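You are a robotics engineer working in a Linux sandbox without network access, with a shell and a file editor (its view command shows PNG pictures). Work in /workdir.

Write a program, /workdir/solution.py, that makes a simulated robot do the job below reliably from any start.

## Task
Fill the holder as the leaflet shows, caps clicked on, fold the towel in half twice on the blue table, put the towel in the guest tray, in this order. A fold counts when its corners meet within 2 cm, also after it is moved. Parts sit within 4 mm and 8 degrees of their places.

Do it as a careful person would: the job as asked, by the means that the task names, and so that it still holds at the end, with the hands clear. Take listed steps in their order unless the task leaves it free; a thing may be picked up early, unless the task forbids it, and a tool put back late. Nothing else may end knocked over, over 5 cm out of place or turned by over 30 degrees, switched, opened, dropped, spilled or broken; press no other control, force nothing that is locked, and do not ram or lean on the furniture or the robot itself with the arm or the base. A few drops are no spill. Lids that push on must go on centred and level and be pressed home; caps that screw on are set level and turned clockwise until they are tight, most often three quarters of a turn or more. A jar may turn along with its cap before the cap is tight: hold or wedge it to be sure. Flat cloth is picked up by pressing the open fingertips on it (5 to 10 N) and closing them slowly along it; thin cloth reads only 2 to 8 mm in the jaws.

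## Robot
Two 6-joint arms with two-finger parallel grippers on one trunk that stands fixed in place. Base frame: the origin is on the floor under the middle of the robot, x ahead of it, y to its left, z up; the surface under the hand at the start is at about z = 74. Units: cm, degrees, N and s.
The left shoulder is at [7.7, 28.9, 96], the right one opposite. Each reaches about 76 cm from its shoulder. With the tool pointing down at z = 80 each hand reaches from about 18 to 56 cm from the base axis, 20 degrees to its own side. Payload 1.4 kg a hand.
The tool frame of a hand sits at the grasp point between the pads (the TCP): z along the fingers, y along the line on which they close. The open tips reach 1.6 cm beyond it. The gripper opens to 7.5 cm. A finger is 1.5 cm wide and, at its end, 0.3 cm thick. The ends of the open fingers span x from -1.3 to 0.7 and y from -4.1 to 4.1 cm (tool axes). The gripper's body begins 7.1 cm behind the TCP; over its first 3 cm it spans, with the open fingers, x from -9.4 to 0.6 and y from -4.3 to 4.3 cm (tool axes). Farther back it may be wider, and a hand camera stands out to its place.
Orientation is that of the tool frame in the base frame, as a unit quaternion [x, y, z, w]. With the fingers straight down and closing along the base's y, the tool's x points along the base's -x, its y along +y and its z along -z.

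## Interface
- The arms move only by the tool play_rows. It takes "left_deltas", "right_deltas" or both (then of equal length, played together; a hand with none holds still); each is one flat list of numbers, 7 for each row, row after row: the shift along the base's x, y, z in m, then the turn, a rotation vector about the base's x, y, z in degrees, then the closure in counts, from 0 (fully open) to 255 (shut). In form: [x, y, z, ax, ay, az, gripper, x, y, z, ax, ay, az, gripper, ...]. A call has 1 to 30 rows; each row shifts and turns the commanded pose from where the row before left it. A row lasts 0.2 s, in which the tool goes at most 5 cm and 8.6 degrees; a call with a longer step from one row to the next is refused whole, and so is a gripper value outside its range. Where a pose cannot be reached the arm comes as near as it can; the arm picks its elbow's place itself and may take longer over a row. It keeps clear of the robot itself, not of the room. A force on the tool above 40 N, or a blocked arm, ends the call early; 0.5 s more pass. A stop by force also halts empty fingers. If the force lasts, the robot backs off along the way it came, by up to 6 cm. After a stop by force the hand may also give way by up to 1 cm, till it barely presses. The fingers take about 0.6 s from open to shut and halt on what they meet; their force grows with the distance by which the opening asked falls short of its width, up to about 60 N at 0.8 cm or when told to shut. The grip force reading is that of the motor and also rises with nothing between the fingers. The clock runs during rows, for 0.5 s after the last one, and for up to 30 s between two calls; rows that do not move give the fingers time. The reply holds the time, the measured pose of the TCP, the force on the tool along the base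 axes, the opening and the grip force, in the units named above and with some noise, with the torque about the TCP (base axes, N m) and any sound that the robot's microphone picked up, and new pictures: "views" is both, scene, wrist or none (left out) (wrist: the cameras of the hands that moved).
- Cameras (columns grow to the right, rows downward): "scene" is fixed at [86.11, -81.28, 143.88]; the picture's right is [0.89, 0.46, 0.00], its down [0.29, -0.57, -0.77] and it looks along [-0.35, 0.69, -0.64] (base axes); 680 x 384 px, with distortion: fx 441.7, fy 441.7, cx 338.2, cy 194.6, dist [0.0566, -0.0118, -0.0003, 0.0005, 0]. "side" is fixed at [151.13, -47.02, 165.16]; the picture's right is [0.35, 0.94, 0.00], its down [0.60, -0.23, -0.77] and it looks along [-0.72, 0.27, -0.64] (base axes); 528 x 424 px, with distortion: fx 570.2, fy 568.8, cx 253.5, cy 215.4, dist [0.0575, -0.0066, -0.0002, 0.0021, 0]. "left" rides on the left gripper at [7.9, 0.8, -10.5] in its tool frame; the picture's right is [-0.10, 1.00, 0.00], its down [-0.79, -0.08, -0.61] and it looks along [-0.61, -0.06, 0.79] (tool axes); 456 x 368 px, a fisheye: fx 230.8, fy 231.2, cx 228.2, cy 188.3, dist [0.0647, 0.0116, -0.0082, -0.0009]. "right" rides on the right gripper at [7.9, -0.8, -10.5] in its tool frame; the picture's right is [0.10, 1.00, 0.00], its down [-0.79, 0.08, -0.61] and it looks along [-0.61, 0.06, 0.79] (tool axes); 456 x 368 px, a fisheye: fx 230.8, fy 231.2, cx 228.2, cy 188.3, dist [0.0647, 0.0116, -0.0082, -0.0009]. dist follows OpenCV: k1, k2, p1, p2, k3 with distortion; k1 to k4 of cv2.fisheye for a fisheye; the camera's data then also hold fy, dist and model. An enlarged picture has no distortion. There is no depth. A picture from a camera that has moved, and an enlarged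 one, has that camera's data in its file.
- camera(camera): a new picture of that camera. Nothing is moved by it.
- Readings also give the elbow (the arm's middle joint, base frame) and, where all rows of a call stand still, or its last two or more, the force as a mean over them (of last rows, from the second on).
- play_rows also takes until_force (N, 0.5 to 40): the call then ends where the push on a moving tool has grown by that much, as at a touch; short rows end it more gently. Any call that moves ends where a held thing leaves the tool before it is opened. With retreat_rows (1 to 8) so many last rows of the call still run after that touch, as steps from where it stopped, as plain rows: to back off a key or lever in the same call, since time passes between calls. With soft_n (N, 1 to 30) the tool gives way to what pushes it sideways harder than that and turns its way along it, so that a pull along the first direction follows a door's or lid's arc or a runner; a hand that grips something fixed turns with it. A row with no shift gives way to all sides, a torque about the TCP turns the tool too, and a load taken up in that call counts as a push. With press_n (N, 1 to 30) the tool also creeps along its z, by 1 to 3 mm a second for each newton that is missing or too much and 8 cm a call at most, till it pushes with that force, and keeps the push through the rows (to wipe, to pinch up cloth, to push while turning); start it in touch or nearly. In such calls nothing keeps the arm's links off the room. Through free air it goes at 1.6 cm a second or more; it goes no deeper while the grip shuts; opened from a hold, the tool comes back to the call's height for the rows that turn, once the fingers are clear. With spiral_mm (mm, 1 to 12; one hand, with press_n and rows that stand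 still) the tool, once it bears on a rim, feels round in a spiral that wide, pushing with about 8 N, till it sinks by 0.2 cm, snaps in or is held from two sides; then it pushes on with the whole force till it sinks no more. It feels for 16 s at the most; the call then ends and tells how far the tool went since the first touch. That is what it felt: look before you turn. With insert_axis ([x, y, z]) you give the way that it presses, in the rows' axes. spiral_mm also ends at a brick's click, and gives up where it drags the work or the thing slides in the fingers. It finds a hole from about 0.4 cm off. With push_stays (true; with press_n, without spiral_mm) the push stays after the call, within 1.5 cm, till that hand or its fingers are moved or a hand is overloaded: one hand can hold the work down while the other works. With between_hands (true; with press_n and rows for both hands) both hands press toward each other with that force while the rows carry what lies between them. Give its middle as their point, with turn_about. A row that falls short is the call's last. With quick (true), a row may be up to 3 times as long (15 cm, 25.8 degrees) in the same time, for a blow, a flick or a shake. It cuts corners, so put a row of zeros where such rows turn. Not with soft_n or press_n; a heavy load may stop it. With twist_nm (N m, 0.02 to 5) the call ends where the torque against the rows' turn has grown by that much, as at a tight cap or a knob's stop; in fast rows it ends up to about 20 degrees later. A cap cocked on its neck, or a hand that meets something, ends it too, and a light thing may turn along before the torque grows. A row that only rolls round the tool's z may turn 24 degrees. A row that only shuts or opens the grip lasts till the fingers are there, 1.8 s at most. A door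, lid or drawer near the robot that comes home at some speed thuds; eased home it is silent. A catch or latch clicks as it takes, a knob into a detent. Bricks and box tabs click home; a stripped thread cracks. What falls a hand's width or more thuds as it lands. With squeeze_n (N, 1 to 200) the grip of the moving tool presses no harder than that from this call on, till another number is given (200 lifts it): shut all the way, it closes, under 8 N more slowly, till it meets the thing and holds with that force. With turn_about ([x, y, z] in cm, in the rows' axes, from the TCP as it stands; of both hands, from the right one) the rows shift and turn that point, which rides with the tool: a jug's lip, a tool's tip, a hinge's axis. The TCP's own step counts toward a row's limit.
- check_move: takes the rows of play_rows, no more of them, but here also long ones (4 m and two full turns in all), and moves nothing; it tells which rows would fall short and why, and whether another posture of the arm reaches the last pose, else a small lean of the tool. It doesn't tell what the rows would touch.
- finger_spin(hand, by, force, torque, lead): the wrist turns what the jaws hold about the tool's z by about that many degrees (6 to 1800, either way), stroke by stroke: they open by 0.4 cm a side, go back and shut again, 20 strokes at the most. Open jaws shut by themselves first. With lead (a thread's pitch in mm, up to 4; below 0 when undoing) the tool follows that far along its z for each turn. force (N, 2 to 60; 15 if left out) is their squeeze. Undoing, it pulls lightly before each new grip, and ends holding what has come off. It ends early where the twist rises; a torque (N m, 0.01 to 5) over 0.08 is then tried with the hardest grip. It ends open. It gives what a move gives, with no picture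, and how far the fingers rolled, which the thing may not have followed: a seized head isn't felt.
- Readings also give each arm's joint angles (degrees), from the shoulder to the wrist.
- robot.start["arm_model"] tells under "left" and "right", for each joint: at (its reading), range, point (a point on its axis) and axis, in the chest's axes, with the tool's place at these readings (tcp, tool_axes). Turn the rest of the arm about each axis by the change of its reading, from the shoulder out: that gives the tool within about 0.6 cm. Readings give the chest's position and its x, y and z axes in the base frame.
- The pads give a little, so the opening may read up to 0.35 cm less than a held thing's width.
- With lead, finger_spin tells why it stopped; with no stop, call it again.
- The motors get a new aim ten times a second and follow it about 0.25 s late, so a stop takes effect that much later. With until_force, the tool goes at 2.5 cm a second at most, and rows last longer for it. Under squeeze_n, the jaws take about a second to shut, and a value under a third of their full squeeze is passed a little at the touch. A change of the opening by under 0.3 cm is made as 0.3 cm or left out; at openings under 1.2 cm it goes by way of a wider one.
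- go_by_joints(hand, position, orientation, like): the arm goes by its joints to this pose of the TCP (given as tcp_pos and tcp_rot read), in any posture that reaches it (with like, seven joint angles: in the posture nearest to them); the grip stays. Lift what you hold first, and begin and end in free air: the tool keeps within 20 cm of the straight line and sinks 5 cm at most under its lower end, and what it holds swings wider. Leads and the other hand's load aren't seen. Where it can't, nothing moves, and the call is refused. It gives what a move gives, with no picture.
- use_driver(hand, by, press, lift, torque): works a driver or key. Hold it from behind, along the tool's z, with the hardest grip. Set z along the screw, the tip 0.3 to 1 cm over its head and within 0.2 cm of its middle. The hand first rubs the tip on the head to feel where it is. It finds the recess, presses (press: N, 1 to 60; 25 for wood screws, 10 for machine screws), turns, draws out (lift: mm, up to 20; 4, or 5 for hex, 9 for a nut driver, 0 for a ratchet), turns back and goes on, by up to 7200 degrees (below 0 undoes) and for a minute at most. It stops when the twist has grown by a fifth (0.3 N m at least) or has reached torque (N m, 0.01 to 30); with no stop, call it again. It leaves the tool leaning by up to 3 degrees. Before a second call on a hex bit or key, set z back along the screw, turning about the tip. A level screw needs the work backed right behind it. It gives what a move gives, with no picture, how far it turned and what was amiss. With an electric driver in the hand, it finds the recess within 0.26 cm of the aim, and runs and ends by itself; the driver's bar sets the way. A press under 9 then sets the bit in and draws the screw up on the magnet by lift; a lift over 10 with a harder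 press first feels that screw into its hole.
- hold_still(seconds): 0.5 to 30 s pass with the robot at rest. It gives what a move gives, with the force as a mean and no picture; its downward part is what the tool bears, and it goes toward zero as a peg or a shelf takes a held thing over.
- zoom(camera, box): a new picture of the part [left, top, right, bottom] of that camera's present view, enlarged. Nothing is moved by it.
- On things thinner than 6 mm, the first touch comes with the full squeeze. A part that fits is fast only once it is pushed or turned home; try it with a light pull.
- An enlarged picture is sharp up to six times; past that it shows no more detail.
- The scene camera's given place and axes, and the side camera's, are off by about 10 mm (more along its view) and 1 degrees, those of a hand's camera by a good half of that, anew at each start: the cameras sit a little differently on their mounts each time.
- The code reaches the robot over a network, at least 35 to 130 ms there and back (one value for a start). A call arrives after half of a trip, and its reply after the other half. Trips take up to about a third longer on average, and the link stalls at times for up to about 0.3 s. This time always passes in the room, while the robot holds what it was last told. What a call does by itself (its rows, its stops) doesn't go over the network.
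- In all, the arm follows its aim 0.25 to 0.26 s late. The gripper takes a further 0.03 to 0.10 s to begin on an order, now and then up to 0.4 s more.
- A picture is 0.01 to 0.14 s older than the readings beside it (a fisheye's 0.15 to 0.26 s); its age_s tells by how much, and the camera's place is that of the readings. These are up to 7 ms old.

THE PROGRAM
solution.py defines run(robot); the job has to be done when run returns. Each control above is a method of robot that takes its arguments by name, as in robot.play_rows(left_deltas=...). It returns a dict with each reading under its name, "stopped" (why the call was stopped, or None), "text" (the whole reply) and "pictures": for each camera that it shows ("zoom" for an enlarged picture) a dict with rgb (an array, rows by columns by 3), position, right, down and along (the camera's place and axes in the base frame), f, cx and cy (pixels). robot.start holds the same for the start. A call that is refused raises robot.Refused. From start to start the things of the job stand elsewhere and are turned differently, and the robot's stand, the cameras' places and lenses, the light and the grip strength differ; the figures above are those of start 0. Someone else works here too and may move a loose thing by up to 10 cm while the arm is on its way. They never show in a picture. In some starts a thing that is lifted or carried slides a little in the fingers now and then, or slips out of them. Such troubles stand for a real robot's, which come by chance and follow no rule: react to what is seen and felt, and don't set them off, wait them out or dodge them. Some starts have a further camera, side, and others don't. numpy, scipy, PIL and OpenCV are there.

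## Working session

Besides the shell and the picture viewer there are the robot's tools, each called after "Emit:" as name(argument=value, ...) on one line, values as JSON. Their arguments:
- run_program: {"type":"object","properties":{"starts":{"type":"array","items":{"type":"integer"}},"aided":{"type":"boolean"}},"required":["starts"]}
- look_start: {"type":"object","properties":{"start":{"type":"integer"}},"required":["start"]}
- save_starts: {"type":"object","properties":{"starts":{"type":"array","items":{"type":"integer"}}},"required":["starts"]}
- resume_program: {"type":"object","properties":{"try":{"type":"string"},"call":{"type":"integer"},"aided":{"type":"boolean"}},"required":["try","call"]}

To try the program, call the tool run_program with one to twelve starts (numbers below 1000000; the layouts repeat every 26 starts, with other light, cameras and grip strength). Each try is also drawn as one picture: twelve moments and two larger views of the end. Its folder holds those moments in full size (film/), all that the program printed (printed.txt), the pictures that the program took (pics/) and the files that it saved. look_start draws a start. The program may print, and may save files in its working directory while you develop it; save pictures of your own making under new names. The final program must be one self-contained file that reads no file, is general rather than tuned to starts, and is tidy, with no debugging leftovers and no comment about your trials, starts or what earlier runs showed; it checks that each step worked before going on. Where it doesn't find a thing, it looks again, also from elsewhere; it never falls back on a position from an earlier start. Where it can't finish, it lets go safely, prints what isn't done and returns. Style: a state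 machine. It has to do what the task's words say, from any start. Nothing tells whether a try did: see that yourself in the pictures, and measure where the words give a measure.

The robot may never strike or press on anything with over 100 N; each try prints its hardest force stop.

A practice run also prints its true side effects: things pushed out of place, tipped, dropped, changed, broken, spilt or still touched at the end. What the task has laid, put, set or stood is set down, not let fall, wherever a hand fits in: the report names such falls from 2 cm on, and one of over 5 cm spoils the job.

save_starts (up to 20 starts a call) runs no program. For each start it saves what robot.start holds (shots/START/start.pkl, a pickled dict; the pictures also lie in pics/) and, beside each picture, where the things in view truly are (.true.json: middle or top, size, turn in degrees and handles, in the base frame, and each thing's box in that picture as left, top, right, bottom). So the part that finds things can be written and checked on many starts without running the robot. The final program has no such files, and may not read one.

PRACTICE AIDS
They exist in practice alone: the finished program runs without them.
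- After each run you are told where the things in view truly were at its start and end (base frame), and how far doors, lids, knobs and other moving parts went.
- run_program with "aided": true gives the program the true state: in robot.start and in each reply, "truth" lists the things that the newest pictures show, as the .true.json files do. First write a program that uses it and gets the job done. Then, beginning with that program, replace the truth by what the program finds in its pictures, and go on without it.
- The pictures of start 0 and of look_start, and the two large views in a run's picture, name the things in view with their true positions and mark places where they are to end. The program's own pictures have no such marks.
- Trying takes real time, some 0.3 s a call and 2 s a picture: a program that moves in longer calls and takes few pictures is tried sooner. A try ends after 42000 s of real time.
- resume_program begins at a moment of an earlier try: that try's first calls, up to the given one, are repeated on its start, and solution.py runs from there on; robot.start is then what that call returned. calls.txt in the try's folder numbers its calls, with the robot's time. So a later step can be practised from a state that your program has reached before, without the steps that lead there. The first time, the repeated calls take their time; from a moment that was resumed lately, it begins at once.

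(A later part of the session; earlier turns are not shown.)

Emit:
run_program(starts=[212,215,216,196,206,193,197,199,194,201,204,208], aided=true)

```text
start 212: the program ran to its end; ended at 695 s after 448 calls; force stops 0; side effects: none; picture: runs/079_start212/film.png
truly, at the start (base frame, cm): mini shampoo bottle middle [34.3, 53.0, 77.6], turned -91.0 degrees; mini hair oil bottle middle [24.2, 27.5, 77.6], turned 127.0 degrees; mini body wash bottle middle [24.8, 61.6, 77.6], turned 143.0 degrees; mini lotion bottle middle [17.9, 60.2, 77.6], turned -6.0 degrees; talc shaker middle [36.6, 66.9, 77.3], turned 11.0 degrees; bottle cap middle [5.5, 45.2, 74.8], turned -90.0 degrees; bottle cap middle [24.7, 36.7, 74.8], turned 48.0 degrees; bottle cap middle [31.8, 47.9, 74.8], turned -61.0 degrees; bottle cap middle [23.6, 46.9, 74.8], turned -168.0 degrees; towel middle [40.3, 22.2, 76.1], its own corners [[35.9, 29.8, 74.3], [38.6, 17.0, 74.3], [37.1, 15.2, 76.9], [43.8, 34.2, 74.3]], 24% lying open; blue table top [50.2, 40.3, 74.0], turned -45.0 degrees; tray top [65.7, 8.3, 74.5], turned -51.0 degrees; bottle holder middle [49.1, 39.2, 75.2], turned -45.0 degrees; guest tray middle [65.7, 8.3, 75.4], turned -51.0 degrees
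truly, at the end (base frame, cm): mini shampoo bottle middle [41.4, 47.1, 78.4], turned -45.0 degrees; mini hair oil bottle middle [45.1, 43.3, 78.4], turned -147.0 degrees; mini body wash bottle middle [49.1, 39.2, 78.4], turned 51.0 degrees; mini lotion bottle middle [53.0, 35.4, 78.4], turned -68.0 degrees; talc shaker middle [57.0, 31.4, 78.1], turned -37.0 degrees; bottle cap middle [41.4, 47.1, 81.9], turned -64.0 degrees; bottle cap middle [45.1, 43.3, 81.9], turned -13.0 degrees; bottle cap middle [49.1, 39.2, 81.9], turned -98.0 degrees; bottle cap middle [53.0, 35.4, 81.9], turned -159.0 degrees; towel middle [30.0, 31.7, 74.9], its own corners [[24.1, 47.0, 74.3], [27.6, 18.3, 75.2], [46.0, 22.2, 74.4], [17.0, 48.1, 75.0]], 48% lying open; blue table top [50.2, 40.3, 74.0], turned -45.0 degrees; tray top [65.7, 8.3, 74.5], turned -51.0 degrees; bottle holder middle [49.2, 39.2, 75.2], turned -45.0 degrees
Setback in spread_out: the hands stopped: a row has fallen short.
Setback in recover: the hands stopped: a row has fallen short.
Setback in recover: the hands stopped: a row has fallen short.
Setback in recover: the hands stopped: a row has fallen short.
Setback in recover: the hands stopped: a row has fallen short.
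Setback in recover: the hands stopped: a row has fallen short.
Setback in recover: the hands stopped: a row has fallen short.
Setback in recover: the hands stopped: a row has fallen short.
Setback in recover: the hands stopped: a row has fallen short.
Setback in recover: the hands stopped: a row has fallen short.
Setback in recover: the hands stopped: a row has fallen short.
Setback in recover: the hands stopped: a row has fallen short.
Setback in recover: the hands stopped: a row has fallen short.
Setback in recover: the hands stopped: a row has fallen short.
Setback in recover: the hands stopped: a row has fallen short.
Setback in recover: the hands stopped: a row has fallen short.
Setback in recover: the hands stopped: a row has fallen short.
Setback in recover: the hands stopped: a row has fallen short.
Setback in recover: the hands stopped: a row has fallen short.
Setback in recover: the hands stopped: a row has fallen short.
Setback in recover: the hands stopped: a row has fallen short.
Setback in recover: the hands stopped: a row has fallen short.
Setback in recover: the hands stopped: a row has fallen short.
Setback in recover: the hands stopped: a row has fallen short.
Setback in recover: the hands stopped: a row has fallen short.
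Not done: the towel does not lie folded in the tray; 0 of its 2 folds are made.

start 215: the program ran to its end; ended at 1073 s after 598 calls; force stops 2, the hardest at 40 N; side effects: none; picture: runs/079_start215/film.png
truly, at the start (base frame, cm): mini shampoo bottle middle [40.4, 33.3, 77.6], turned 161.0 degrees; mini hair oil bottle middle [38.5, 55.8, 77.6], turned 54.0 degrees; mini body wash bottle middle [30.6, 24.4, 77.6], turned 17.0 degrees; mini lotion bottle middle [43.6, 42.8, 77.6], turned -162.0 degrees; talc shaker middle [31.8, 41.4, 77.3], turned -5.0 degrees; bottle cap middle [35.8, 22.4, 74.8], turned -46.0 degrees; bottle cap middle [21.2, 40.0, 74.8], turned -19.0 degrees; bottle cap middle [43.9, 27.1, 74.8], turned 70.0 degrees; bottle cap middle [25.4, 28.1, 74.8], turned -24.0 degrees; towel middle [52.0, 6.1, 76.2], its own corners [[44.9, 13.0, 74.3], [50.3, 0.8, 74.3], [52.0, -3.6, 76.5], [50.2, 18.1, 74.3]], 24% lying open; blue table top [64.3, 26.2, 74.0], turned -45.0 degrees; tray top [75.7, -10.7, 74.5], turned -36.0 degrees; bottle holder middle [63.3, 25.1, 75.2], turned -45.0 degrees; leaflet middle [69.5, 44.5, 87.3], turned -45.0 degrees
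truly, at the end (base frame, cm): mini shampoo bottle middle [55.3, 33.0, 78.4], turned 145.0 degrees; mini hair oil bottle middle [59.3, 29.0, 78.4], turned -1.0 degrees; mini body wash bottle middle [63.1, 25.1, 78.4], turned 57.0 degrees; mini lotion bottle middle [67.1, 21.1, 78.4], turned 171.0 degrees; talc shaker middle [71.4, 17.2, 78.1], turned 8.0 degrees; bottle cap middle [63.1, 25.1, 81.9], turned -36.0 degrees; bottle cap middle [55.3, 33.0, 81.9], turned 58.0 degrees; bottle cap middle [67.1, 21.1, 81.9], turned 67.0 degrees; bottle cap middle [59.3, 29.0, 81.9], turned 43.0 degrees; towel middle [49.0, 22.6, 75.6], its own corners [[36.8, 37.9, 74.3], [65.2, 13.0, 75.6], [57.0, 5.4, 74.3], [43.3, 27.2, 74.3]], 35% lying open; blue table top [64.3, 26.2, 74.0], turned -45.0 degrees; tray top [75.7, -10.7, 74.5], turned -36.0 degrees; bottle holder middle [63.3, 25.1, 75.2], turned -45.0 degrees; leaflet middle [69.5, 44.5, 87.3], turned -45.0 degrees
Setback in spread_out: the hands stopped: stopped in row 19 (right hand): the held thing left the tool; the commanded pose is now the measured one.
RuntimeError: time cap

start 216: the program ran to its end; ended at 1212 s after 608 calls; force stops 1, the hardest at 40 N; side effects: none; picture: runs/079_start216/film.png
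truly, at the start (base frame, cm): mini shampoo bottle middle [69.6, 21.6, 77.6], turned -65.0 degrees; mini hair oil bottle middle [47.2, 11.8, 77.6], turned -151.0 degrees; mini body wash bottle middle [44.0, 19.3, 77.6], turned 171.0 degrees; mini lotion bottle middle [50.2, 25.9, 77.6], turned -160.0 degrees; talc shaker middle [56.4, 20.4, 77.3], turned 166.0 degrees; bottle cap middle [64.5, 2.7, 74.8], turned 32.0 degrees; bottle cap middle [60.3, 9.2, 74.8], turned -127.0 degrees; bottle cap middle [55.0, 0.1, 74.8], turned 70.0 degrees; bottle cap middle [70.8, 1.9, 74.8], turned 51.0 degrees; towel middle [35.0, -3.3, 76.1], its own corners [[41.0, 4.4, 74.3], [29.8, -2.9, 74.3], [21.8, -8.8, 74.6], [47.0, 1.3, 74.3]], 26% lying open; blue table top [54.4, -14.9, 74.0], turned -135.0 degrees; tray top [23.7, -28.8, 74.5], turned -148.0 degrees; guest tray middle [23.7, -28.8, 75.4], turned -148.0 degrees; bottle holder middle [53.4, -13.8, 75.2], turned -135.0 degrees
truly, at the end (base frame, cm): mini shampoo bottle middle [61.4, -5.9, 78.4], turned -105.0 degrees; mini hair oil bottle middle [57.5, -9.8, 78.4], turned -164.0 degrees; mini body wash bottle middle [53.5, -13.8, 78.4], turned 128.0 degrees; mini lotion bottle middle [49.6, -17.8, 78.4], turned 174.0 degrees; talc shaker middle [45.5, -21.8, 78.1], turned 139.0 degrees; bottle cap middle [49.6, -17.8, 81.9], turned 9.0 degrees; bottle cap middle [57.5, -9.8, 81.9], turned -144.0 degrees; bottle cap middle [53.5, -13.8, 81.9], turned 72.0 degrees; bottle cap middle [61.4, -5.9, 81.9], turned 28.0 degrees; towel middle [60.0, 21.9, 75.4], its own corners [[66.0, 12.1, 74.3], [52.3, 20.6, 75.3], [43.7, 10.9, 74.3], [71.0, 32.5, 74.3]], 40% lying open; blue table top [54.4, -14.9, 74.0], turned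 -135.0 degrees; tray top [23.7, -28.8, 74.5], turned -148.0 degrees; bottle holder middle [53.4, -13.8, 75.2], turned -135.0 degrees; guest tray middle [23.7, -28.8, 75.4], turned -148.0 degrees; leaflet middle [73.1, -24.3, 87.3], turned -133.0 degrees
Setback in pick: the cap is not as it was seen before.
Setback in put: the cap does not snap onto the shampoo.
Setback in spread_out: the hands stopped: a row has fallen short.
Setback in spread_out: the hands stopped: a row has fallen short.
Setback in spread_out: the hands stopped: a row has fallen short.
Setback in spread_out: the hands stopped: a row has fallen short.
RuntimeError: time cap

start 196: the program ran to its end; ended at 486 s after 331 calls; force stops 0; side effects: none; picture: runs/079_start196/film.png
truly, at the start (base frame, cm): mini shampoo bottle middle [27.7, 39.6, 77.6], turned -158.0 degrees; mini hair oil bottle middle [48.3, 37.6, 77.6], turned -18.0 degrees; mini body wash bottle middle [41.7, 7.4, 77.6], turned -41.0 degrees; mini lotion bottle middle [32.0, 12.6, 77.6], turned -174.0 degrees; talc shaker middle [25.2, 16.3, 77.3], turned -10.0 degrees; bottle cap middle [46.6, 18.0, 74.8], turned 155.0 degrees; bottle cap middle [34.0, 34.0, 74.8], turned 42.0 degrees; bottle cap middle [55.6, 29.2, 74.8], turned -54.0 degrees; bottle cap middle [44.5, 12.4, 74.8], turned 121.0 degrees; towel middle [55.9, -8.3, 76.6], its own corners [[47.1, -3.5, 74.3], [54.9, -13.5, 74.3], [64.2, -21.2, 75.6], [52.9, 2.6, 74.3]], 24% lying open; blue table top [64.3, 12.0, 74.0], turned -45.0 degrees; tray top [74.2, -25.5, 74.5], turned -43.0 degrees; bottle holder middle [63.3, 11.0, 75.2], turned -45.0 degrees
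truly, at the end (base frame, cm): mini shampoo bottle middle [55.4, 18.7, 78.4], turned 121.0 degrees; mini hair oil bottle middle [59.4, 14.9, 78.4], turned -44.0 degrees; mini body wash bottle middle [63.2, 11.0, 78.4], turned -28.0 degrees; mini lotion bottle middle [67.4, 7.0, 78.4], turned -162.0 degrees; talc shaker middle [71.4, 3.0, 78.1], turned 63.0 degrees; bottle cap middle [59.4, 14.9, 81.9], turned 156.0 degrees; bottle cap middle [62.7, 27.1, 75.2], turned -13.0 degrees; bottle cap middle [67.4, 7.0, 81.9], turned -74.0 degrees; bottle cap middle [63.2, 11.0, 81.9], turned 127.0 degrees; towel middle [40.9, 12.1, 76.1], its own corners [[40.6, 13.0, 79.2], [36.8, 19.4, 74.3], [37.6, 17.2, 74.5], [34.9, 13.0, 76.9]], 25% lying open; blue table top [64.3, 12.0, 74.0], turned -45.0 degrees; tray top [74.2, -25.5, 74.5], turned -43.0 degrees
Setback in pick: the left arm stopped: stopped in row 6 (left hand): the held thing left the tool; the commanded pose is now the measured one.
Setback in put: the left arm stopped: stopped in row 10 (left hand): the held thing left the tool; the commanded pose is now the measured one.
Not done: the shampoo has no cap on.
Not done: the towel does not lie folded in the tray; 0 of its 2 folds are made.

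start 206: the program ran to its end; ended at 1267 s after 679 calls; force stops 1, the hardest at 66 N; side effects: none; picture: runs/079_start206/film.png
truly, at the start (base frame, cm): mini shampoo bottle middle [36.0, 27.1, 77.6], turned -161.0 degrees; mini hair oil bottle middle [55.2, 32.0, 77.6], turned 50.0 degrees; mini body wash bottle middle [47.2, 36.0, 77.6], turned -162.0 degrees; mini lotion bottle middle [24.9, 16.7, 77.6], turned 35.0 degrees; talc shaker middle [39.7, 17.7, 77.3], turned 35.0 degrees; bottle cap middle [28.6, 31.1, 74.8], turned 89.0 degrees; bottle cap middle [39.4, 36.9, 74.8], turned 35.0 degrees; bottle cap middle [33.8, 20.6, 74.8], turned -89.0 degrees; towel middle [34.3, 1.2, 76.4], its own corners [[33.6, 10.9, 74.3], [30.6, -2.7, 74.3], [28.6, -3.2, 76.9], [39.6, 12.1, 74.8]], 23% lying open; blue table top [49.0, -2.0, 74.0], turned -90.0 degrees; tray top [35.8, -34.6, 74.5], turned -117.0 degrees; bottle holder middle [47.5, -2.0, 75.2], turned -90.0 degrees; guest tray middle [35.8, -34.6, 75.4], turned -117.0 degrees; leaflet middle [70.6, -12.7, 87.3], turned -86.0 degrees
truly, at the end (base frame, cm): mini shampoo bottle middle [47.6, 9.3, 78.4], turned 118.0 degrees; mini hair oil bottle middle [47.5, 3.7, 78.4], turned -15.0 degrees; mini body wash bottle middle [47.5, -2.0, 78.4], turned 135.0 degrees; mini lotion bottle middle [47.5, -7.5, 78.4], turned 10.0 degrees; talc shaker middle [47.6, -13.1, 78.1], turned 2.0 degrees; bottle cap middle [47.5, 3.7, 81.9], turned 99.0 degrees; bottle cap middle [47.5, -7.5, 81.9], turned -20.0 degrees; bottle cap middle [47.6, 9.3, 81.9], turned -172.0 degrees; bottle cap middle [47.5, -2.0, 81.9], turned -107.0 degrees; towel middle [36.7, -34.9, 75.7], its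 own corners [[31.4, -24.8, 75.2], [31.1, -25.0, 75.8], [32.5, -25.5, 77.4], [31.4, -25.2, 74.8]], 26% lying open; blue table top [49.0, -2.0, 74.0], turned -90.0 degrees; tray top [35.8, -34.6, 74.5], turned -117.0 degrees; guest tray middle [35.8, -34.6, 75.4], turned -117.0 degrees
Setback in spread_out: the hands stopped: stopped in row 9 (right hand): the held thing left the tool; the commanded pose is now the measured one.
Done: the holder is filled and the folded towel lies in the tray.

start 193: the program ran to its end; ended at 1394 s after 740 calls; force stops 0; side effects: guest towel on the floor; picture: runs/079_start193/film.png
truly, at the start (base frame, cm): mini shampoo bottle middle [47.9, 29.6, 77.6], turned 35.0 degrees; mini hair oil bottle middle [30.9, 48.5, 77.6], turned -173.0 degrees; mini body wash bottle middle [33.0, 16.1, 77.6], turned -88.0 degrees; mini lotion bottle middle [41.9, 19.9, 77.6], turned -124.0 degrees; talc shaker middle [26.8, 23.8, 77.3], turned 107.0 degrees; bottle cap middle [20.0, 22.1, 74.8], turned 82.0 degrees; bottle cap middle [34.2, 7.4, 74.8], turned 52.0 degrees; bottle cap middle [36.5, 33.7, 74.8], turned -138.0 degrees; bottle cap middle [22.1, 8.8, 74.8], turned -66.0 degrees; towel middle [50.9, -0.7, 76.3], its own corners [[44.9, 6.8, 74.3], [49.6, -5.6, 74.3], [50.2, -9.4, 78.6], [51.9, 12.0, 74.5]], 24% lying open; blue table top [60.8, 15.6, 74.0], turned -45.0 degrees; tray top [74.5, -20.1, 74.5], turned -36.0 degrees; bottle holder middle [59.8, 14.5, 75.2], turned -45.0 degrees
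truly, at the end (base frame, cm): mini shampoo bottle middle [51.7, 22.5, 78.4], turned -1.0 degrees; mini hair oil bottle middle [55.9, 18.5, 78.4], turned 131.0 degrees; mini body wash bottle middle [59.7, 14.6, 78.4], turned -75.0 degrees; mini lotion bottle middle [63.6, 10.5, 78.4], turned -127.0 degrees; talc shaker middle [67.6, 6.6, 78.1], turned 163.0 degrees; bottle cap middle [51.7, 22.5, 81.9], turned 90.0 degrees; bottle cap middle [63.6, 10.5, 81.9], turned 72.0 degrees; bottle cap middle [59.7, 14.6, 81.9], turned -160.0 degrees; bottle cap middle [55.9, 18.5, 81.9], turned 80.0 degrees; towel middle [45.5, -35.3, 1.5], its own corners [[40.6, -23.8, 0.3], [41.7, -41.7, 4.1], [35.6, -23.5, 0.3], [40.8, -48.9, 0.4]], 30% lying open; blue table top [60.8, 15.6, 74.0], turned -45.0 degrees; tray top [74.5, -20.1, 74.5], turned -36.0 degrees
Setback in put: the cap does not go into its place.
Setback in put: the cap does not go into its place.
Setback in spread_out: the towel has slipped from the fingers.
Setback in view_towel: the right arm stopped: stopped in row 17 (right hand): the held thing left the tool; the commanded pose is now the measured one.
Setback in view_towel: the towel is not to be seen.
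Setback in view_towel: the towel is not to be seen.
Setback in view_towel: the towel is not to be seen.
Setback in view_towel: the towel is not to be seen.
Setback in view_towel: the towel is not to be seen.
Setback in view_towel: the towel is not to be seen.
Setback in view_towel: the towel is not to be seen.
Setback in view_towel: the towel is not to be seen.
Setback in view_towel: the towel is not to be seen.
Setback in view_towel: the towel is not to be seen.
Setback in view_towel: the towel is not to be seen.
Setback in view_towel: the towel is not to be seen.
Setback in view_towel: the towel is not to be seen.
Setback in view_towel: the towel is not to be seen.
Setback in view_towel: the towel is not to be seen.
Setback in view_towel: the towel is not to be seen.
Setback in view_towel: the towel is not to be seen.
Setback in view_towel: the towel is not to be seen.
Setback in view_towel: the towel is not to be seen.
Setback in view_towel: the towel is not to be seen.
Setback in view_towel: the towel is not to be seen.
Setback in view_towel: the towel is not to be seen.
Setback in view_towel: the towel is not to be seen.
Not done: the towel does not lie folded in the tray; 0 of its 2 folds are made.

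start 197: the program ran to its end; ended at 1166 s after 625 calls; force stops 0; side effects: none; picture: runs/079_start197/film.png
truly, at the start (base frame, cm): mini shampoo bottle middle [31.3, 43.8, 77.6], turned -105.0 degrees; mini hair oil bottle middle [42.3, 14.3, 77.6], turned 137.0 degrees; mini body wash bottle middle [40.9, 28.9, 77.6], turned -115.0 degrees; mini lotion bottle middle [41.5, 38.5, 77.6], turned 151.0 degrees; talc shaker middle [27.2, 3.1, 77.3], turned -128.0 degrees; bottle cap middle [22.5, 15.8, 74.8], turned -12.0 degrees; bottle cap middle [24.1, 36.1, 74.8], turned 29.0 degrees; bottle cap middle [28.5, 22.2, 74.8], turned 178.0 degrees; bottle cap middle [37.4, 18.2, 74.8], turned -105.0 degrees; towel middle [50.1, -5.7, 76.2], its own corners [[42.2, -0.4, 74.3], [50.7, -11.1, 74.3], [51.4, -14.2, 77.0], [46.1, 6.0, 74.4]], 23% lying open; blue table top [57.3, 12.0, 74.0], turned -45.0 degrees; tray top [72.4, -21.5, 74.5], turned -36.0 degrees; bottle holder middle [56.2, 11.0, 75.2], turned -45.0 degrees; leaflet middle [73.4, 21.3, 87.3], turned -52.0 degrees
truly, at the end (base frame, cm): mini shampoo bottle middle [48.5, 18.9, 78.4], turned -179.0 degrees; mini hair oil bottle middle [52.2, 15.0, 78.4], turned 103.0 degrees; mini body wash bottle middle [56.1, 11.0, 78.4], turned -133.0 degrees; mini lotion bottle middle [60.0, 7.0, 78.4], turned 115.0 degrees; talc shaker middle [64.3, 3.0, 78.1], turned -87.0 degrees; bottle cap middle [48.5, 18.9, 81.9], turned 15.0 degrees; bottle cap middle [52.2, 15.0, 81.9], turned -81.0 degrees; bottle cap middle [56.1, 11.0, 81.9], turned -153.0 degrees; bottle cap middle [60.0, 7.0, 81.9], turned -107.0 degrees; towel middle [42.7, 2.0, 75.0], its own corners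 [[32.2, 7.7, 74.3], [54.5, -17.5, 74.3], [45.6, 4.2, 77.2], [27.7, 18.3, 74.4]], 50% lying open; blue table top [57.3, 12.0, 74.0], turned -45.0 degrees; tray top [72.6, -21.5, 74.5], turned -36.0 degrees; bottle holder middle [56.2, 11.0, 75.2], turned -45.0 degrees; leaflet middle [73.4, 21.3, 87.3], turned -52.0 degrees
Setback in shake_out: the hands stopped: stopped in row 12 (right hand): the held thing left the tool; the commanded pose is now the measured one.
RuntimeError: time cap

start 199: the program ran to its end; ended at 1360 s after 750 calls; force stops 0; side effects: none; picture: runs/079_start199/film.png
truly, at the start (base frame, cm): mini shampoo bottle middle [45.6, 26.2, 77.6], turned 104.0 degrees; mini hair oil bottle middle [33.6, 12.4, 77.6], turned 99.0 degrees; mini body wash bottle middle [39.8, 14.4, 77.6], turned 143.0 degrees; mini lotion bottle middle [29.6, 17.2, 77.6], turned 110.0 degrees; talc shaker middle [31.3, -4.7, 77.3], turned -177.0 degrees; bottle cap middle [44.2, 32.6, 74.8], turned -167.0 degrees; bottle cap middle [28.1, 2.0, 74.8], turned -37.0 degrees; bottle cap middle [22.1, 14.7, 74.8], turned -79.0 degrees; bottle cap middle [33.8, 32.1, 74.8], turned -70.0 degrees; towel middle [45.2, -6.6, 76.3], its own corners [[36.7, -0.6, 74.3], [45.4, -11.9, 74.3], [47.1, -16.8, 75.6], [41.1, 5.1, 74.3]], 23% lying open; blue table top [57.3, 12.0, 74.0], turned -45.0 degrees; tray top [72.6, -26.6, 74.5], turned -19.0 degrees; bottle holder middle [56.2, 11.0, 75.2], turned -45.0 degrees; leaflet middle [65.1, 33.0, 87.3], turned -51.0 degrees
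truly, at the end (base frame, cm): mini shampoo bottle middle [48.2, 18.9, 78.4], turned 94.0 degrees; mini hair oil bottle middle [52.1, 14.9, 78.4], turned 99.0 degrees; mini body wash bottle middle [56.1, 11.0, 78.4], turned 133.0 degrees; mini lotion bottle middle [60.1, 7.1, 78.4], turned 141.0 degrees; talc shaker middle [64.1, 3.1, 78.1], turned -148.0 degrees; bottle cap middle [60.1, 7.1, 81.9], turned 169.0 degrees; bottle cap middle [52.1, 14.9, 81.9], turned -18.0 degrees; bottle cap middle [48.2, 18.9, 81.9], turned -51.0 degrees; bottle cap middle [56.1, 11.0, 81.9], turned -95.0 degrees; towel middle [73.2, -25.8, 75.7], its own corners [[64.5, -32.1, 76.4], [65.4, -32.5, 74.8], [64.4, -32.6, 75.3], [64.5, -33.7, 75.6]], 26% lying open; blue table top [57.3, 12.0, 74.0], turned -45.0 degrees; tray top [72.6, -26.6, 74.5], turned -19.0 degrees
Setback in shake_out: the hands stopped: stopped in row 12 (right hand): the held thing left the tool; the commanded pose is now the measured one.
Setback in spread_out: the fingers have missed the towel.
Done: the holder is filled and the folded towel lies in the tray.

start 194: the program ran to its end; ended at 1354 s after 743 calls; force stops 1, the hardest at 40 N; side effects: none; picture: runs/079_start194/film.png
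truly, at the start (base frame, cm): mini shampoo bottle middle [34.0, 12.3, 77.6], turned -83.0 degrees; mini hair oil bottle middle [62.5, 10.0, 77.6], turned -25.0 degrees; mini body wash bottle middle [35.3, 3.7, 77.6], turned -104.0 degrees; mini lotion bottle middle [36.1, 24.2, 77.6], turned 137.0 degrees; talc shaker middle [65.4, 26.3, 77.3], turned -29.0 degrees; bottle cap middle [44.5, 16.1, 74.8], turned -129.0 degrees; bottle cap middle [39.1, 11.9, 74.8], turned -66.0 degrees; bottle cap middle [45.8, 22.8, 74.8], turned -29.0 degrees; bottle cap middle [51.4, 7.2, 74.8], turned 155.0 degrees; towel middle [40.3, -18.8, 76.5], its own corners [[37.4, -9.5, 74.3], [36.5, -22.6, 74.3], [43.6, -33.7, 77.6], [44.5, -9.0, 74.3]], 25% lying open; blue table top [59.0, -12.0, 74.0], turned -90.0 degrees; tray top [55.1, -38.5, 74.5], turned -92.0 degrees; bottle holder middle [57.5, -12.0, 75.2], turned -90.0 degrees; guest tray middle [55.1, -38.5, 75.4], turned -92.0 degrees
truly, at the end (base frame, cm): mini shampoo bottle middle [57.6, -0.9, 78.4], turned -81.0 degrees; mini hair oil bottle middle [57.5, -6.4, 78.4], turned -41.0 degrees; mini body wash bottle middle [57.4, -12.0, 78.4], turned 166.0 degrees; mini lotion bottle middle [57.4, -17.7, 78.4], turned 105.0 degrees; talc shaker middle [57.4, -23.1, 78.1], turned -23.0 degrees; bottle cap middle [57.5, -6.4, 81.9], turned -179.0 degrees; bottle cap middle [57.4, -17.7, 81.9], turned -104.0 degrees; bottle cap middle [57.6, -0.9, 81.9], turned -50.0 degrees; bottle cap middle [57.4, -12.0, 81.9], turned 135.0 degrees; towel middle [52.9, -40.3, 75.7], its own corners [[43.8, -33.8, 75.0], [44.0, -32.9, 75.5], [44.7, -32.8, 76.8], [44.8, -33.5, 74.8]], 26% lying open; blue table top [59.0, -12.0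, 74.0], turned -90.0 degrees; tray top [55.1, -38.5, 74.5], turned -92.0 degrees; guest tray middle [55.1, -38.5, 75.4], turned -92.0 degrees
Setback in spread_out: the right arm stopped: a row has fallen short.
Done: the holder is filled and the folded towel lies in the tray.

start 201: the program ran to its end; ended at 1313 s after 714 calls; force stops 0; side effects: none; picture: runs/079_start201/film.png
truly, at the start (base frame, cm): mini shampoo bottle middle [38.2, 21.0, 77.6], turned 176.0 degrees; mini hair oil bottle middle [31.7, 27.9, 77.6], turned 53.0 degrees; mini body wash bottle middle [38.9, 13.8, 77.6], turned 165.0 degrees; mini lotion bottle middle [45.4, 1.2, 77.6], turned 135.0 degrees; talc shaker middle [25.4, 0.7, 77.3], turned -65.0 degrees; bottle cap middle [44.9, 38.9, 74.8], turned -68.0 degrees; bottle cap middle [53.7, 31.5, 74.8], turned -56.0 degrees; bottle cap middle [39.9, 4.5, 74.8], turned -173.0 degrees; bottle cap middle [48.1, 17.1, 74.8], turned 27.0 degrees; towel middle [36.4, -15.8, 76.4], its own corners [[36.6, -6.3, 74.3], [31.8, -19.5, 74.3], [31.2, -15.9, 79.2], [45.1, -7.5, 74.3]], 21% lying open; blue table top [54.0, -7.0, 74.0], turned -90.0 degrees; tray top [39.1, -34.6, 74.5], turned -94.0 degrees; guest tray middle [39.1, -34.6, 75.4], turned -94.0 degrees; bottle holder middle [52.5, -7.0, 75.2], turned -90.0 degrees
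truly, at the end (base frame, cm): mini shampoo bottle middle [52.5, 4.3, 78.4], turned 133.0 degrees; mini hair oil bottle middle [52.4, -1.3, 78.4], turned 38.0 degrees; mini body wash bottle middle [52.6, -6.9, 78.4], turned -177.0 degrees; mini lotion bottle middle [52.5, -12.6, 78.4], turned 176.0 degrees; talc shaker middle [52.5, -18.3, 78.1], turned -109.0 degrees; bottle cap middle [52.5, 4.3, 81.9], turned -109.0 degrees; bottle cap middle [52.4, -1.3, 81.9], turned -92.0 degrees; bottle cap middle [52.5, -12.6, 81.9], turned 162.0 degrees; bottle cap middle [52.6, -6.9, 81.9], turned 5.0 degrees; towel middle [37.4, -34.7, 75.9], its own corners [[28.5, -28.8, 77.4], [28.3, -27.8, 77.1], [29.5, -28.9, 74.8], [29.9, -28.9, 78.9]], 25% lying open; tray top [39.1, -34.6, 74.5], turned -94.0 degrees; guest tray middle [39.1, -34.6, 75.4], turned -94.0 degrees
Setback in shake_out: the towel has slipped from the fingers.
Done: the holder is filled and the folded towel lies in the tray.

start 204: the program ran to its end; ended at 1154 s after 654 calls; force stops 1, the hardest at 40 N; side effects: none; picture: runs/079_start204/film.png
truly, at the start (base frame, cm): mini shampoo bottle middle [42.3, 26.1, 77.6], turned 59.0 degrees; mini hair oil bottle middle [43.4, 36.0, 77.6], turned 115.0 degrees; mini body wash bottle middle [31.2, 13.5, 77.6], turned -23.0 degrees; mini lotion bottle middle [35.2, 33.9, 77.6], turned 50.0 degrees; talc shaker middle [37.2, 17.1, 77.3], turned 14.0 degrees; bottle cap middle [22.3, 21.0, 74.8], turned -13.0 degrees; bottle cap middle [21.9, 36.5, 74.8], turned 140.0 degrees; bottle cap middle [20.2, 8.8, 74.8], turned 11.0 degrees; bottle cap middle [21.3, -0.1, 74.8], turned 116.0 degrees; towel middle [33.7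, -10.0, 76.6], its own corners [[34.3, -0.1, 74.3], [28.2, -11.3, 74.3], [25.1, -14.6, 78.3], [42.1, -1.0, 74.3]], 23% lying open; blue table top [49.0, -2.0, 74.0], turned -90.0 degrees; tray top [44.0, -30.3, 74.5], turned -91.0 degrees; bottle holder middle [47.5, -2.0, 75.2], turned -90.0 degrees; guest tray middle [44.0, -30.3, 75.4], turned -91.0 degrees; leaflet middle [64.8, 5.8, 87.3], turned -93.0 degrees
truly, at the end (base frame, cm): mini shampoo bottle middle [47.5, 9.3, 78.4], turned -21.0 degrees; mini hair oil bottle middle [47.6, 3.7, 78.4], turned 29.0 degrees; mini body wash bottle middle [47.6, -1.9, 78.4], turned -18.0 degrees; mini lotion bottle middle [47.4, -7.5, 78.4], turned -14.0 degrees; talc shaker middle [47.4, -13.3, 78.1], turned -16.0 degrees; bottle cap middle [47.6, -1.9, 81.9], turned 38.0 degrees; bottle cap middle [47.6, 3.7, 81.9], turned -168.0 degrees; bottle cap middle [47.5, 9.3, 81.9], turned 101.0 degrees; bottle cap middle [47.4, -7.5, 81.9], turned -8.0 degrees; towel middle [43.6, -29.9, 75.7], its own corners [[34.4, -24.9, 74.8], [34.0, -25.1, 77.0], [33.2, -24.8, 75.8], [33.1, -25.4, 75.2]], 26% lying open; blue table top [49.0, -2.0, 74.0], turned -90.0 degrees; tray top [44.0, -30.3, 74.5], turned -91.0 degrees; guest tray middle [44.0, -30.3, 75.4], turned -91.0 degrees
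Setback in fold_lengthwise: the hands stopped: a row has fallen short.
Done: the holder is filled and the folded towel lies in the tray.

start 208: the program ran to its end; ended at 1405 s after 752 calls; force stops 0; side effects: none; picture: runs/079_start208/film.png
truly, at the start (base frame, cm): mini shampoo bottle middle [22.2, 4.5, 77.6], turned -44.0 degrees; mini hair oil bottle middle [37.7, 16.0, 77.6], turned 0.0 degrees; mini body wash bottle middle [39.8, 27.1, 77.6], turned 13.0 degrees; mini lotion bottle middle [32.6, -6.4, 77.6], turned -63.0 degrees; talc shaker middle [45.0, 12.4, 77.3], turned -27.0 degrees; bottle cap middle [21.5, 10.8, 74.8], turned -145.0 degrees; bottle cap middle [32.0, 6.0, 74.8], turned -31.0 degrees; bottle cap middle [32.2, 20.5, 74.8], turned -26.0 degrees; bottle cap middle [46.5, 3.4, 74.8], turned 89.0 degrees; towel middle [53.1, -16.4, 76.1], its own corners [[44.6, -13.7, 74.3], [55.3, -21.4, 74.3], [56.1, -24.1, 77.1], [46.2, -5.3, 74.3]], 24% lying open; blue table top [64.3, 4.9, 74.0], turned -45.0 degrees; tray top [75.0, -30.8, 74.5], turned -31.0 degrees; bottle holder middle [63.3, 3.9, 75.2], turned -45.0 degrees
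truly, at the end (base frame, cm): mini shampoo bottle middle [55.4, 11.7, 78.4], turned 106.0 degrees; mini hair oil bottle middle [59.2, 7.9, 78.4], turned 1.0 degrees; mini body wash bottle middle [63.1, 3.9, 78.4], turned -6.0 degrees; mini lotion bottle middle [67.5, 0.0, 78.4], turned -80.0 degrees; talc shaker middle [71.4, -4.1, 78.1], turned -53.0 degrees; bottle cap middle [55.4, 11.7, 81.9], turned -5.0 degrees; bottle cap middle [67.5, 0.0, 81.9], turned -59.0 degrees; bottle cap middle [59.2, 7.9, 81.9], turned -13.0 degrees; bottle cap middle [63.1, 3.9, 81.9], turned 98.0 degrees; towel middle [75.2, -31.1, 75.7], its own corners [[65.5, -36.7, 74.9], [65.0, -36.8, 75.5], [65.4, -36.3, 76.8], [66.0, -35.7, 74.8]], 26% lying open; blue table top [64.3, 4.9, 74.0], turned -45.0 degrees; tray top [75.0, -30.8, 74.5], turned -31.0 degrees
Setback in put: the cap does not go into its place.
Done: the holder is filled and the folded towel lies in the tray.
```

```bash
cd /workdir && cat src/e_arm.py
```

```text
# ---------------------------------------------------------------------------------------------
# Arms: shapes, routes and moves in true (calibrated) poses
# ---------------------------------------------------------------------------------------------

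FULL_OPENING = 7.5
CEILING = TABLE_Z + 8.8
ROW_UNITS = np.array([100, 100, 100, 1, 1, 1])
# Degrees by which each joint's command must turn to take up the play that friction leaves.
PLAY = np.array([0.35, 0.7, 0.7, 0.7, 0.6, 0.6])


def hand_balls(opening, side):
    """Balls (x, y, z, radius in tool axes) that fill the fingers, the gripper's body and the camera."""
    balls = [(8.6, 0.75 * side, -12, 1.6)] + [(x, 0, -12.2, 0.8) for x in (0, 2, 4, 6)]
    balls += [(-4.4, 0, z, 3.0) for z in (-11, -14, -17)]
    balls += [(x, y, -7.9, 1.4) for x in (-8.4, -5.8, -3.2, -0.7) for y in (-2.8, 0, 2.8)]
    for z, back in ((1.3, -0.5), (0.4, -1.4), (-0.7, -2.3), (-2, -3.2), (-3.6, -4.6), (-5.4, -8.6)):
        radius = max(0.3, 0.17 + 0.13 * (1.6 - z))
        for x in np.linspace(0.65 - radius, back + radius, int((0.65 - back) / 1.6) + 2):
            balls += [(x, sign * (opening / 2 + radius), z, radius) for sign in (-1, 1)]
    return np.array(balls, float)


def closure_for(opening):
    return 255 * (1 - opening / FULL_OPENING)


def eased(count):
    """Shares of a way for so many rows, gentle at both ends."""
    share = np.arange(count + 1) / count
    return share + 0.6 * share * (1 - share) * (2 * share - 1)


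class Link:
    """The connection to the robot, with its newest readings."""

    def __init__(self, robot):
        self.robot = robot
        self.readings = dict(robot.start)
        self.fixed_cameras = [camera for camera in ('side', 'scene') if camera in robot.start['pictures']]
        self.snaps = 0

    def call(self, control, **arguments):
        try:
            reply = getattr(self.robot, control)(**arguments)
        except self.robot.Refused as refusal:
            raise Trouble(f'{control} was refused: {refusal}') from refusal
        if 'out of reach' in reply['text'] and not reply['stopped']:
            reply = {**reply, 'stopped': 'a row has fallen short'}
        self.readings.update(reply)
        self.snaps += 'snap' in str(reply.get('heard'))
        return reply

    def picture(self, camera):
        return self.call('camera', camera=camera)['pictures'][camera]

    def play(self, rows, **options):
        """Plays rows for one arm or both; gives the reply of the last call."""
        count = max(len(part) for part in rows.values())
        for start in range(0, count, 30):
            deltas = {f'{arm.hand}_deltas': [float(value) for value in np.ravel(part[start:start + 30])]
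                      for arm, part in rows.items()}
            reply = self.call('play_rows', **deltas, **options)
            for arm, part in rows.items():
                arm.follow(np.array(part[start:start + 30], float), reply['stopped'] or '')
            if reply['stopped']:
                break
        return reply


class Arm:
    def __init__(self, hand, link, scene):
        self.hand, self.link, self.scene = hand, link, scene
        self.calibration = scene.calibration
        self.linkage = self.calibration.linkages[hand]
        self.home = tool_pose([20, 50 * self.linkage.side, 100], 55 * self.linkage.side, 15)
        self.closure, self.misses = 0.0, 0
        self.drift = np.eye(4)
        self.command, self.lag, self.sense = self.read_pose, np.zeros(6), np.ones(6)
        self.load = self.grasp = self.other = None

    def reading(self, name):
        return self.link.readings[f'{self.hand}_{name}']

    @property
    def angles(self):
        return self.linkage.angles(self.reading('joint angles'))

    @property
    def gap(self):
        return self.reading('finger_gap')

    @property
    def read_pose(self):
        pose = shift(self.reading('tcp_pos'))
        pose[:3, :3] = Rotation.from_quat(self.reading('tcp_rot')).as_matrix()
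        return pose

    @property
    def pose(self):
        """Where the tool truly is."""
        error = self.calibration.true_links(self.hand, self.angles)[6] @ inverse(self.linkage.tool(self.angles))
        return self.drift @ error @ self.read_pose

    def follow(self, rows, stopped):
        """Keeps track of the commanded pose and closure through rows that have been played."""
        way = [self.command]
        for row in rows:
            way += [stepped(way[-1], row[:6] * ROW_UNITS * share) for share in (0.25, 0.5, 0.75, 1)]
        self.command, self.closure = way[-1], rows[-1, 6]
        if "row's line" in stopped:
            self.command = min(way, key=lambda pose: norm(place(pose) - place(self.read_pose)))
        elif stopped:
            self.command = self.read_pose

    def catch_up(self):
        """In free air the tool rests near its command; where it does not, the command was misjudged."""
        step = difference(self.command, self.read_pose)
        astray = norm(step[:3]) > 0.9 or norm(step[3:]) > 3
        if astray:
            self.command = self.read_pose
        return astray

    def heading_to(self, point):
        return azimuth(point - self.linkage.base)

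    def reach(self, poses):
        """Joint readings for true poses, and the slack that they leave."""
        return self.calibration.angles_for(self.hand, inverse(self.drift) @ poses)

    def balls(self, angles, opening, loaded=True, as_read=False):
        """Centres and radii of balls that fill the arm, the hand and its load."""
        links = self.linkage.links(angles) if as_read else self.drift @ self.calibration.true_links(self.hand, angles)
        parts = [(1, np.array([[0, 0, 17, 4.8], [0, 0, 26.4, 8]])), (2, grid([0, 8, 16, 24], [0], [5], [3.8])),
                 (3, np.array([[0, 0, 0, 4], [5, 0, -7.4, 3.2]])), (6, hand_balls(opening, self.linkage.side))]
        if loaded and self.load is not None:
            heights = (0.85,) if self.load.kind == CAP else (1.2, 3.5, 5.8)
            parts.append((6, np.c_[carry(self.grasp, np.outer(heights, UP)), np.full(len(heights), 1.7)]))
        centres = np.concatenate([carry(links[..., link, :, :], balls[:, :3]) for link, balls in parts], -2)
        return centres, np.concatenate([balls[:, 3] for _, balls in parts])

    def body_room(self, angles, opening, guard=0.9):
        """Clearance from the robot's body, truly and as the robot's own guard reckons it."""
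        centres, radii = self.balls(angles, opening)
        guarded = body_gap(self.balls(angles, opening, as_read=True)[0]) - guard
        return (np.minimum(body_gap(centres), guarded) - radii).min(-1)

    def room(self, angles):
        """Clearance in transit: above all loose things, and away from the leaflet and the robot."""
        centres, radii = self.balls(angles, self.gap)
        theirs, their_radii = self.other.balls(self.other.angles, self.other.gap)
        theirs, their_radii = theirs[their_radii > 1.3], their_radii[their_radii > 1.3]
        gap = np.minimum(centres[..., 2] - CEILING, self.scene.gap(centres, self.scene.things) - 1)
        gap = np.minimum(gap, (norm(centres[..., None, :] - theirs) - their_radii).min(-1) - 2)
        return np.minimum((gap - radii).min(-1), self.body_room(angles, self.gap))

    def route(self, goal):
        """Joint waypoints from here to the goal angles that keep clear of everything."""
        start, shares = self.angles, np.linspace(0, 1, 13)[:, None]
        needed = min(0.8, *(self.room(np.array([start, goal])) - 0.4))
        if self.room(start + (goal - start) * shares).min() >= needed:
            return [start, goal]
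        middle = self.calibration.true_links(self.hand, (start + goal) / 2)[6]
        heading, vias = self.heading_to(place(middle)), []
        for out, up, tilt in grid([0, -8, 8, -16, 16], [0, 4, 8, 14, 20], [0, 15, 35]):
            via, slack = self.reach(stepped(middle, np.r_[level(heading) * out + UP * up, level(heading - 90) * tilt]))
            if slack > 1:
                vias.append(via)
        for via in sorted(vias, key=lambda via: norm(via - start) + norm(via - goal)):
            if self.room(np.r_[start + (via - start) * shares, via + (goal - via) * shares]).min() >= needed:
                return [start, via, goal]
        raise Trouble(f'the {self.hand} arm has no free route')

    def rows(self, read_poses, opening=None):
        """Rows that lead through these poses (as read); the fingers go to the opening on the way."""
        steps = difference(read_poses[:-1], read_poses[1:]) / ROW_UNITS
        closure = self.closure if opening is None else closure_for(opening)
        return np.c_[steps, np.full(len(steps), closure)]

    @staticmethod
    def row_count(read_poses, speed):
        """How many rows a finely sampled way needs at this speed (cm a row)."""
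        steps = difference(read_poses[:-1], read_poses[1:])
        longest = np.maximum(norm(steps[:, :3]) / min(speed, 4.6), norm(steps[:, 3:]) / 8).max()
        return int(np.ceil(1.32 * longest * len(steps) + 1e-6))

    def play(self, rows, **options):
        """Plays rows; a stop that was not asked for is trouble."""
        reply = self.link.play({self: rows}, **options)
        stopped = reply['stopped'] or ''
        if stopped and ('left the tool' in stopped or 'until_force' not in options):
            raise Trouble(f'the {self.hand} arm stopped: {stopped}')
        return reply

    def travel(self, goal, opening=None):
        """Goes through free air to a pose above the loose things."""
        self.drift = np.eye(4)
        angles, slack = self.reach(goal)
        if slack < -1:
            raise Trouble(f'the {self.hand} arm cannot reach that pose')
        self.lag = np.zeros(6)
        self.catch_up()
        self.pass_through(np.array(self.route(angles)), opening)
        if self.catch_up():
            self.line(goal)

    def pass_through(self, waypoints, opening):
        way = np.r_[0, np.cumsum(norm(np.diff(waypoints, axis=0)) + 1e-6)]
        ahead = difference(self.linkage.tool(waypoints[0]), self.command)

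        def poses(shares):
            angles = np.stack([np.interp(shares * way[-1], way, joint) for joint in waypoints.T], -1)
            return np.array([stepped(pose, ahead * (1 - share)) for pose, share in zip(self.linkage.tool(angles), shares)])

        self.play(self.rows(poses(eased(self.row_count(poses(np.linspace(0, 1, 41)), 4.6))), opening))

    def aim_for(self, goal):
        """The joint angles to command for a true pose, given the lag that friction was seen to leave."""
        angles, slack = self.reach(goal)
        if np.min(slack) < -4:
            raise Trouble(f'the {self.hand} arm cannot reach that pose')
        return angles + self.lag

    def leg(self, start, end, speed):
        return between(start, end, eased(self.row_count(np.array([start, end]), speed)))[1:]

    def line_rows(self, goal, speed=2.5, opening=None):
        poses = self.leg(self.command, self.linkage.tool(self.aim_for(goal)), speed)
        return self.rows(np.concatenate([[self.command], poses]), opening)

    def line(self, goal, speed=2.5, opening=None, **options):
        return self.play(self.line_rows(goal, speed, opening), **options)

    def pass_by(self, goals):
        """Goes through true poses that lie close together, one to a row."""
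        return self.play(self.rows(np.concatenate([[self.command], self.linkage.tool(self.aim_for(np.array(goals)))])))

    def approach(self, goal, speed=2.0):
        """Comes down to a pose with each joint turning its usual way at the end, so that its lag repeats."""
        now, angles = self.linkage.solve(self.command)[0], self.aim_for(goal)
        if not self.lag.any():
            self.sense = np.sign(angles - self.aim_for(raised(goal, 1.0)))
            self.sense[[0, 4, 5]] = 1, -1, 1
        via, end = self.linkage.tool(np.array([angles - self.sense * np.maximum(self.sense * (angles - now), PLAY), angles]))
        self.play(self.rows(np.concatenate([[self.command], self.leg(self.command, via, 2), [via], self.leg(via, end, speed)])))
        if norm(self.miss(goal)) > 1.6:
            raise Trouble(f'something holds the {self.hand} arm back')
        self.lag = angles - self.reach(self.pose)[0]

    def miss(self, goal):
        return place(self.pose) - place(goal)

    def bearing(self, goal, point, force):
        """The command at which the tool, in this true pose, bears down on one of its points with a force."""
        angles = self.aim_for(goal)
        return self.linkage.tool(angles + self.linkage.strain(angles, carry(self.linkage.tool(angles), point), -force * UP))

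    def push(self, start, point, forces):
        """From the command `start`, at which it just touches, the tool bears down on a point with these forces."""
        angles = self.linkage.solve(start)[0]
        strain = self.linkage.strain(angles, carry(start @ inverse(self.pose), point), -UP)
        count = self.row_count(self.linkage.tool(angles + np.outer(np.linspace(*forces, 5), strain)), 1.2)
        poses = self.linkage.tool(angles + np.outer(np.linspace(*forces, count + 1), strain))
        return self.play(self.rows(np.concatenate([[self.command], poses[1:]])))

    def grip(self, opening, rows=1, **options):
        closures = np.linspace(self.closure, closure_for(opening), rows + 1)[1:]
        return self.play(np.c_[np.zeros((rows, 6)), closures], **options)

    def lifted(self, pose, opening, loaded=True):
        """The pose straight above this one at which hand and load are over the loose things."""
        balls = hand_balls(opening, self.linkage.side)
        lowest = (carry(pose, balls[:, :3])[..., 2] - balls[:, 3]).min(-1)
        if loaded and self.load is not None:
            lowest = np.minimum(lowest, place(pose @ self.grasp)[..., 2] - 0.5)
        return raised(pose, np.maximum(CEILING + 1.0 - lowest, 0))

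    def rise(self, speed=2.5):
        """Straight up out of the work, as far as needed and as far as the arm can."""
        pose = self.pose
        way = between(pose, self.lifted(pose, self.gap), np.linspace(0, 1, 11))
        way = way[:max(1, np.argmin(np.r_[self.reach(way)[1] > -2, False]))]
        if norm(place(way[-1]) - place(pose)) > 0.5:
            self.line(way[-1], speed)

    @property
    def parked(self):
        return norm(self.miss(self.home)) < 4

    def park(self):
        if not self.parked:
            self.rise()
            self.travel(self.home)

    def look(self):
        """Takes a picture with the hand's camera and lets the scene take it in."""
        calibration = self.calibration
        view = self.scene.view(self.hand, self.link.picture(self.hand), self.angles)
        self.drift = np.eye(4)
        if self.gap > FULL_OPENING - 0.05:
            calibration.add_fingertips(view, self.read_pose)
        covers = [] if self.load is None else hulls_of(view, shape_of(self.load.kind), self.pose @ self.grasp)
        view.seen = self.scene.observe(view, covers)
        calibration.aim(view)
        drift = twist(calibration.values[calibration.blocks[self.hand][calibration.DRIFT]])
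        self.drift = view.pose @ drift @ inverse(view.pose)
        return view


def unknown_scene(link):
    """A scene of which nothing is known yet, and the two arms in it."""
    scene = Scene()
    left, right = arms = [Arm(hand, link, scene) for hand in HANDS]
    left.other, right.other = right, left
    return scene, arms
```

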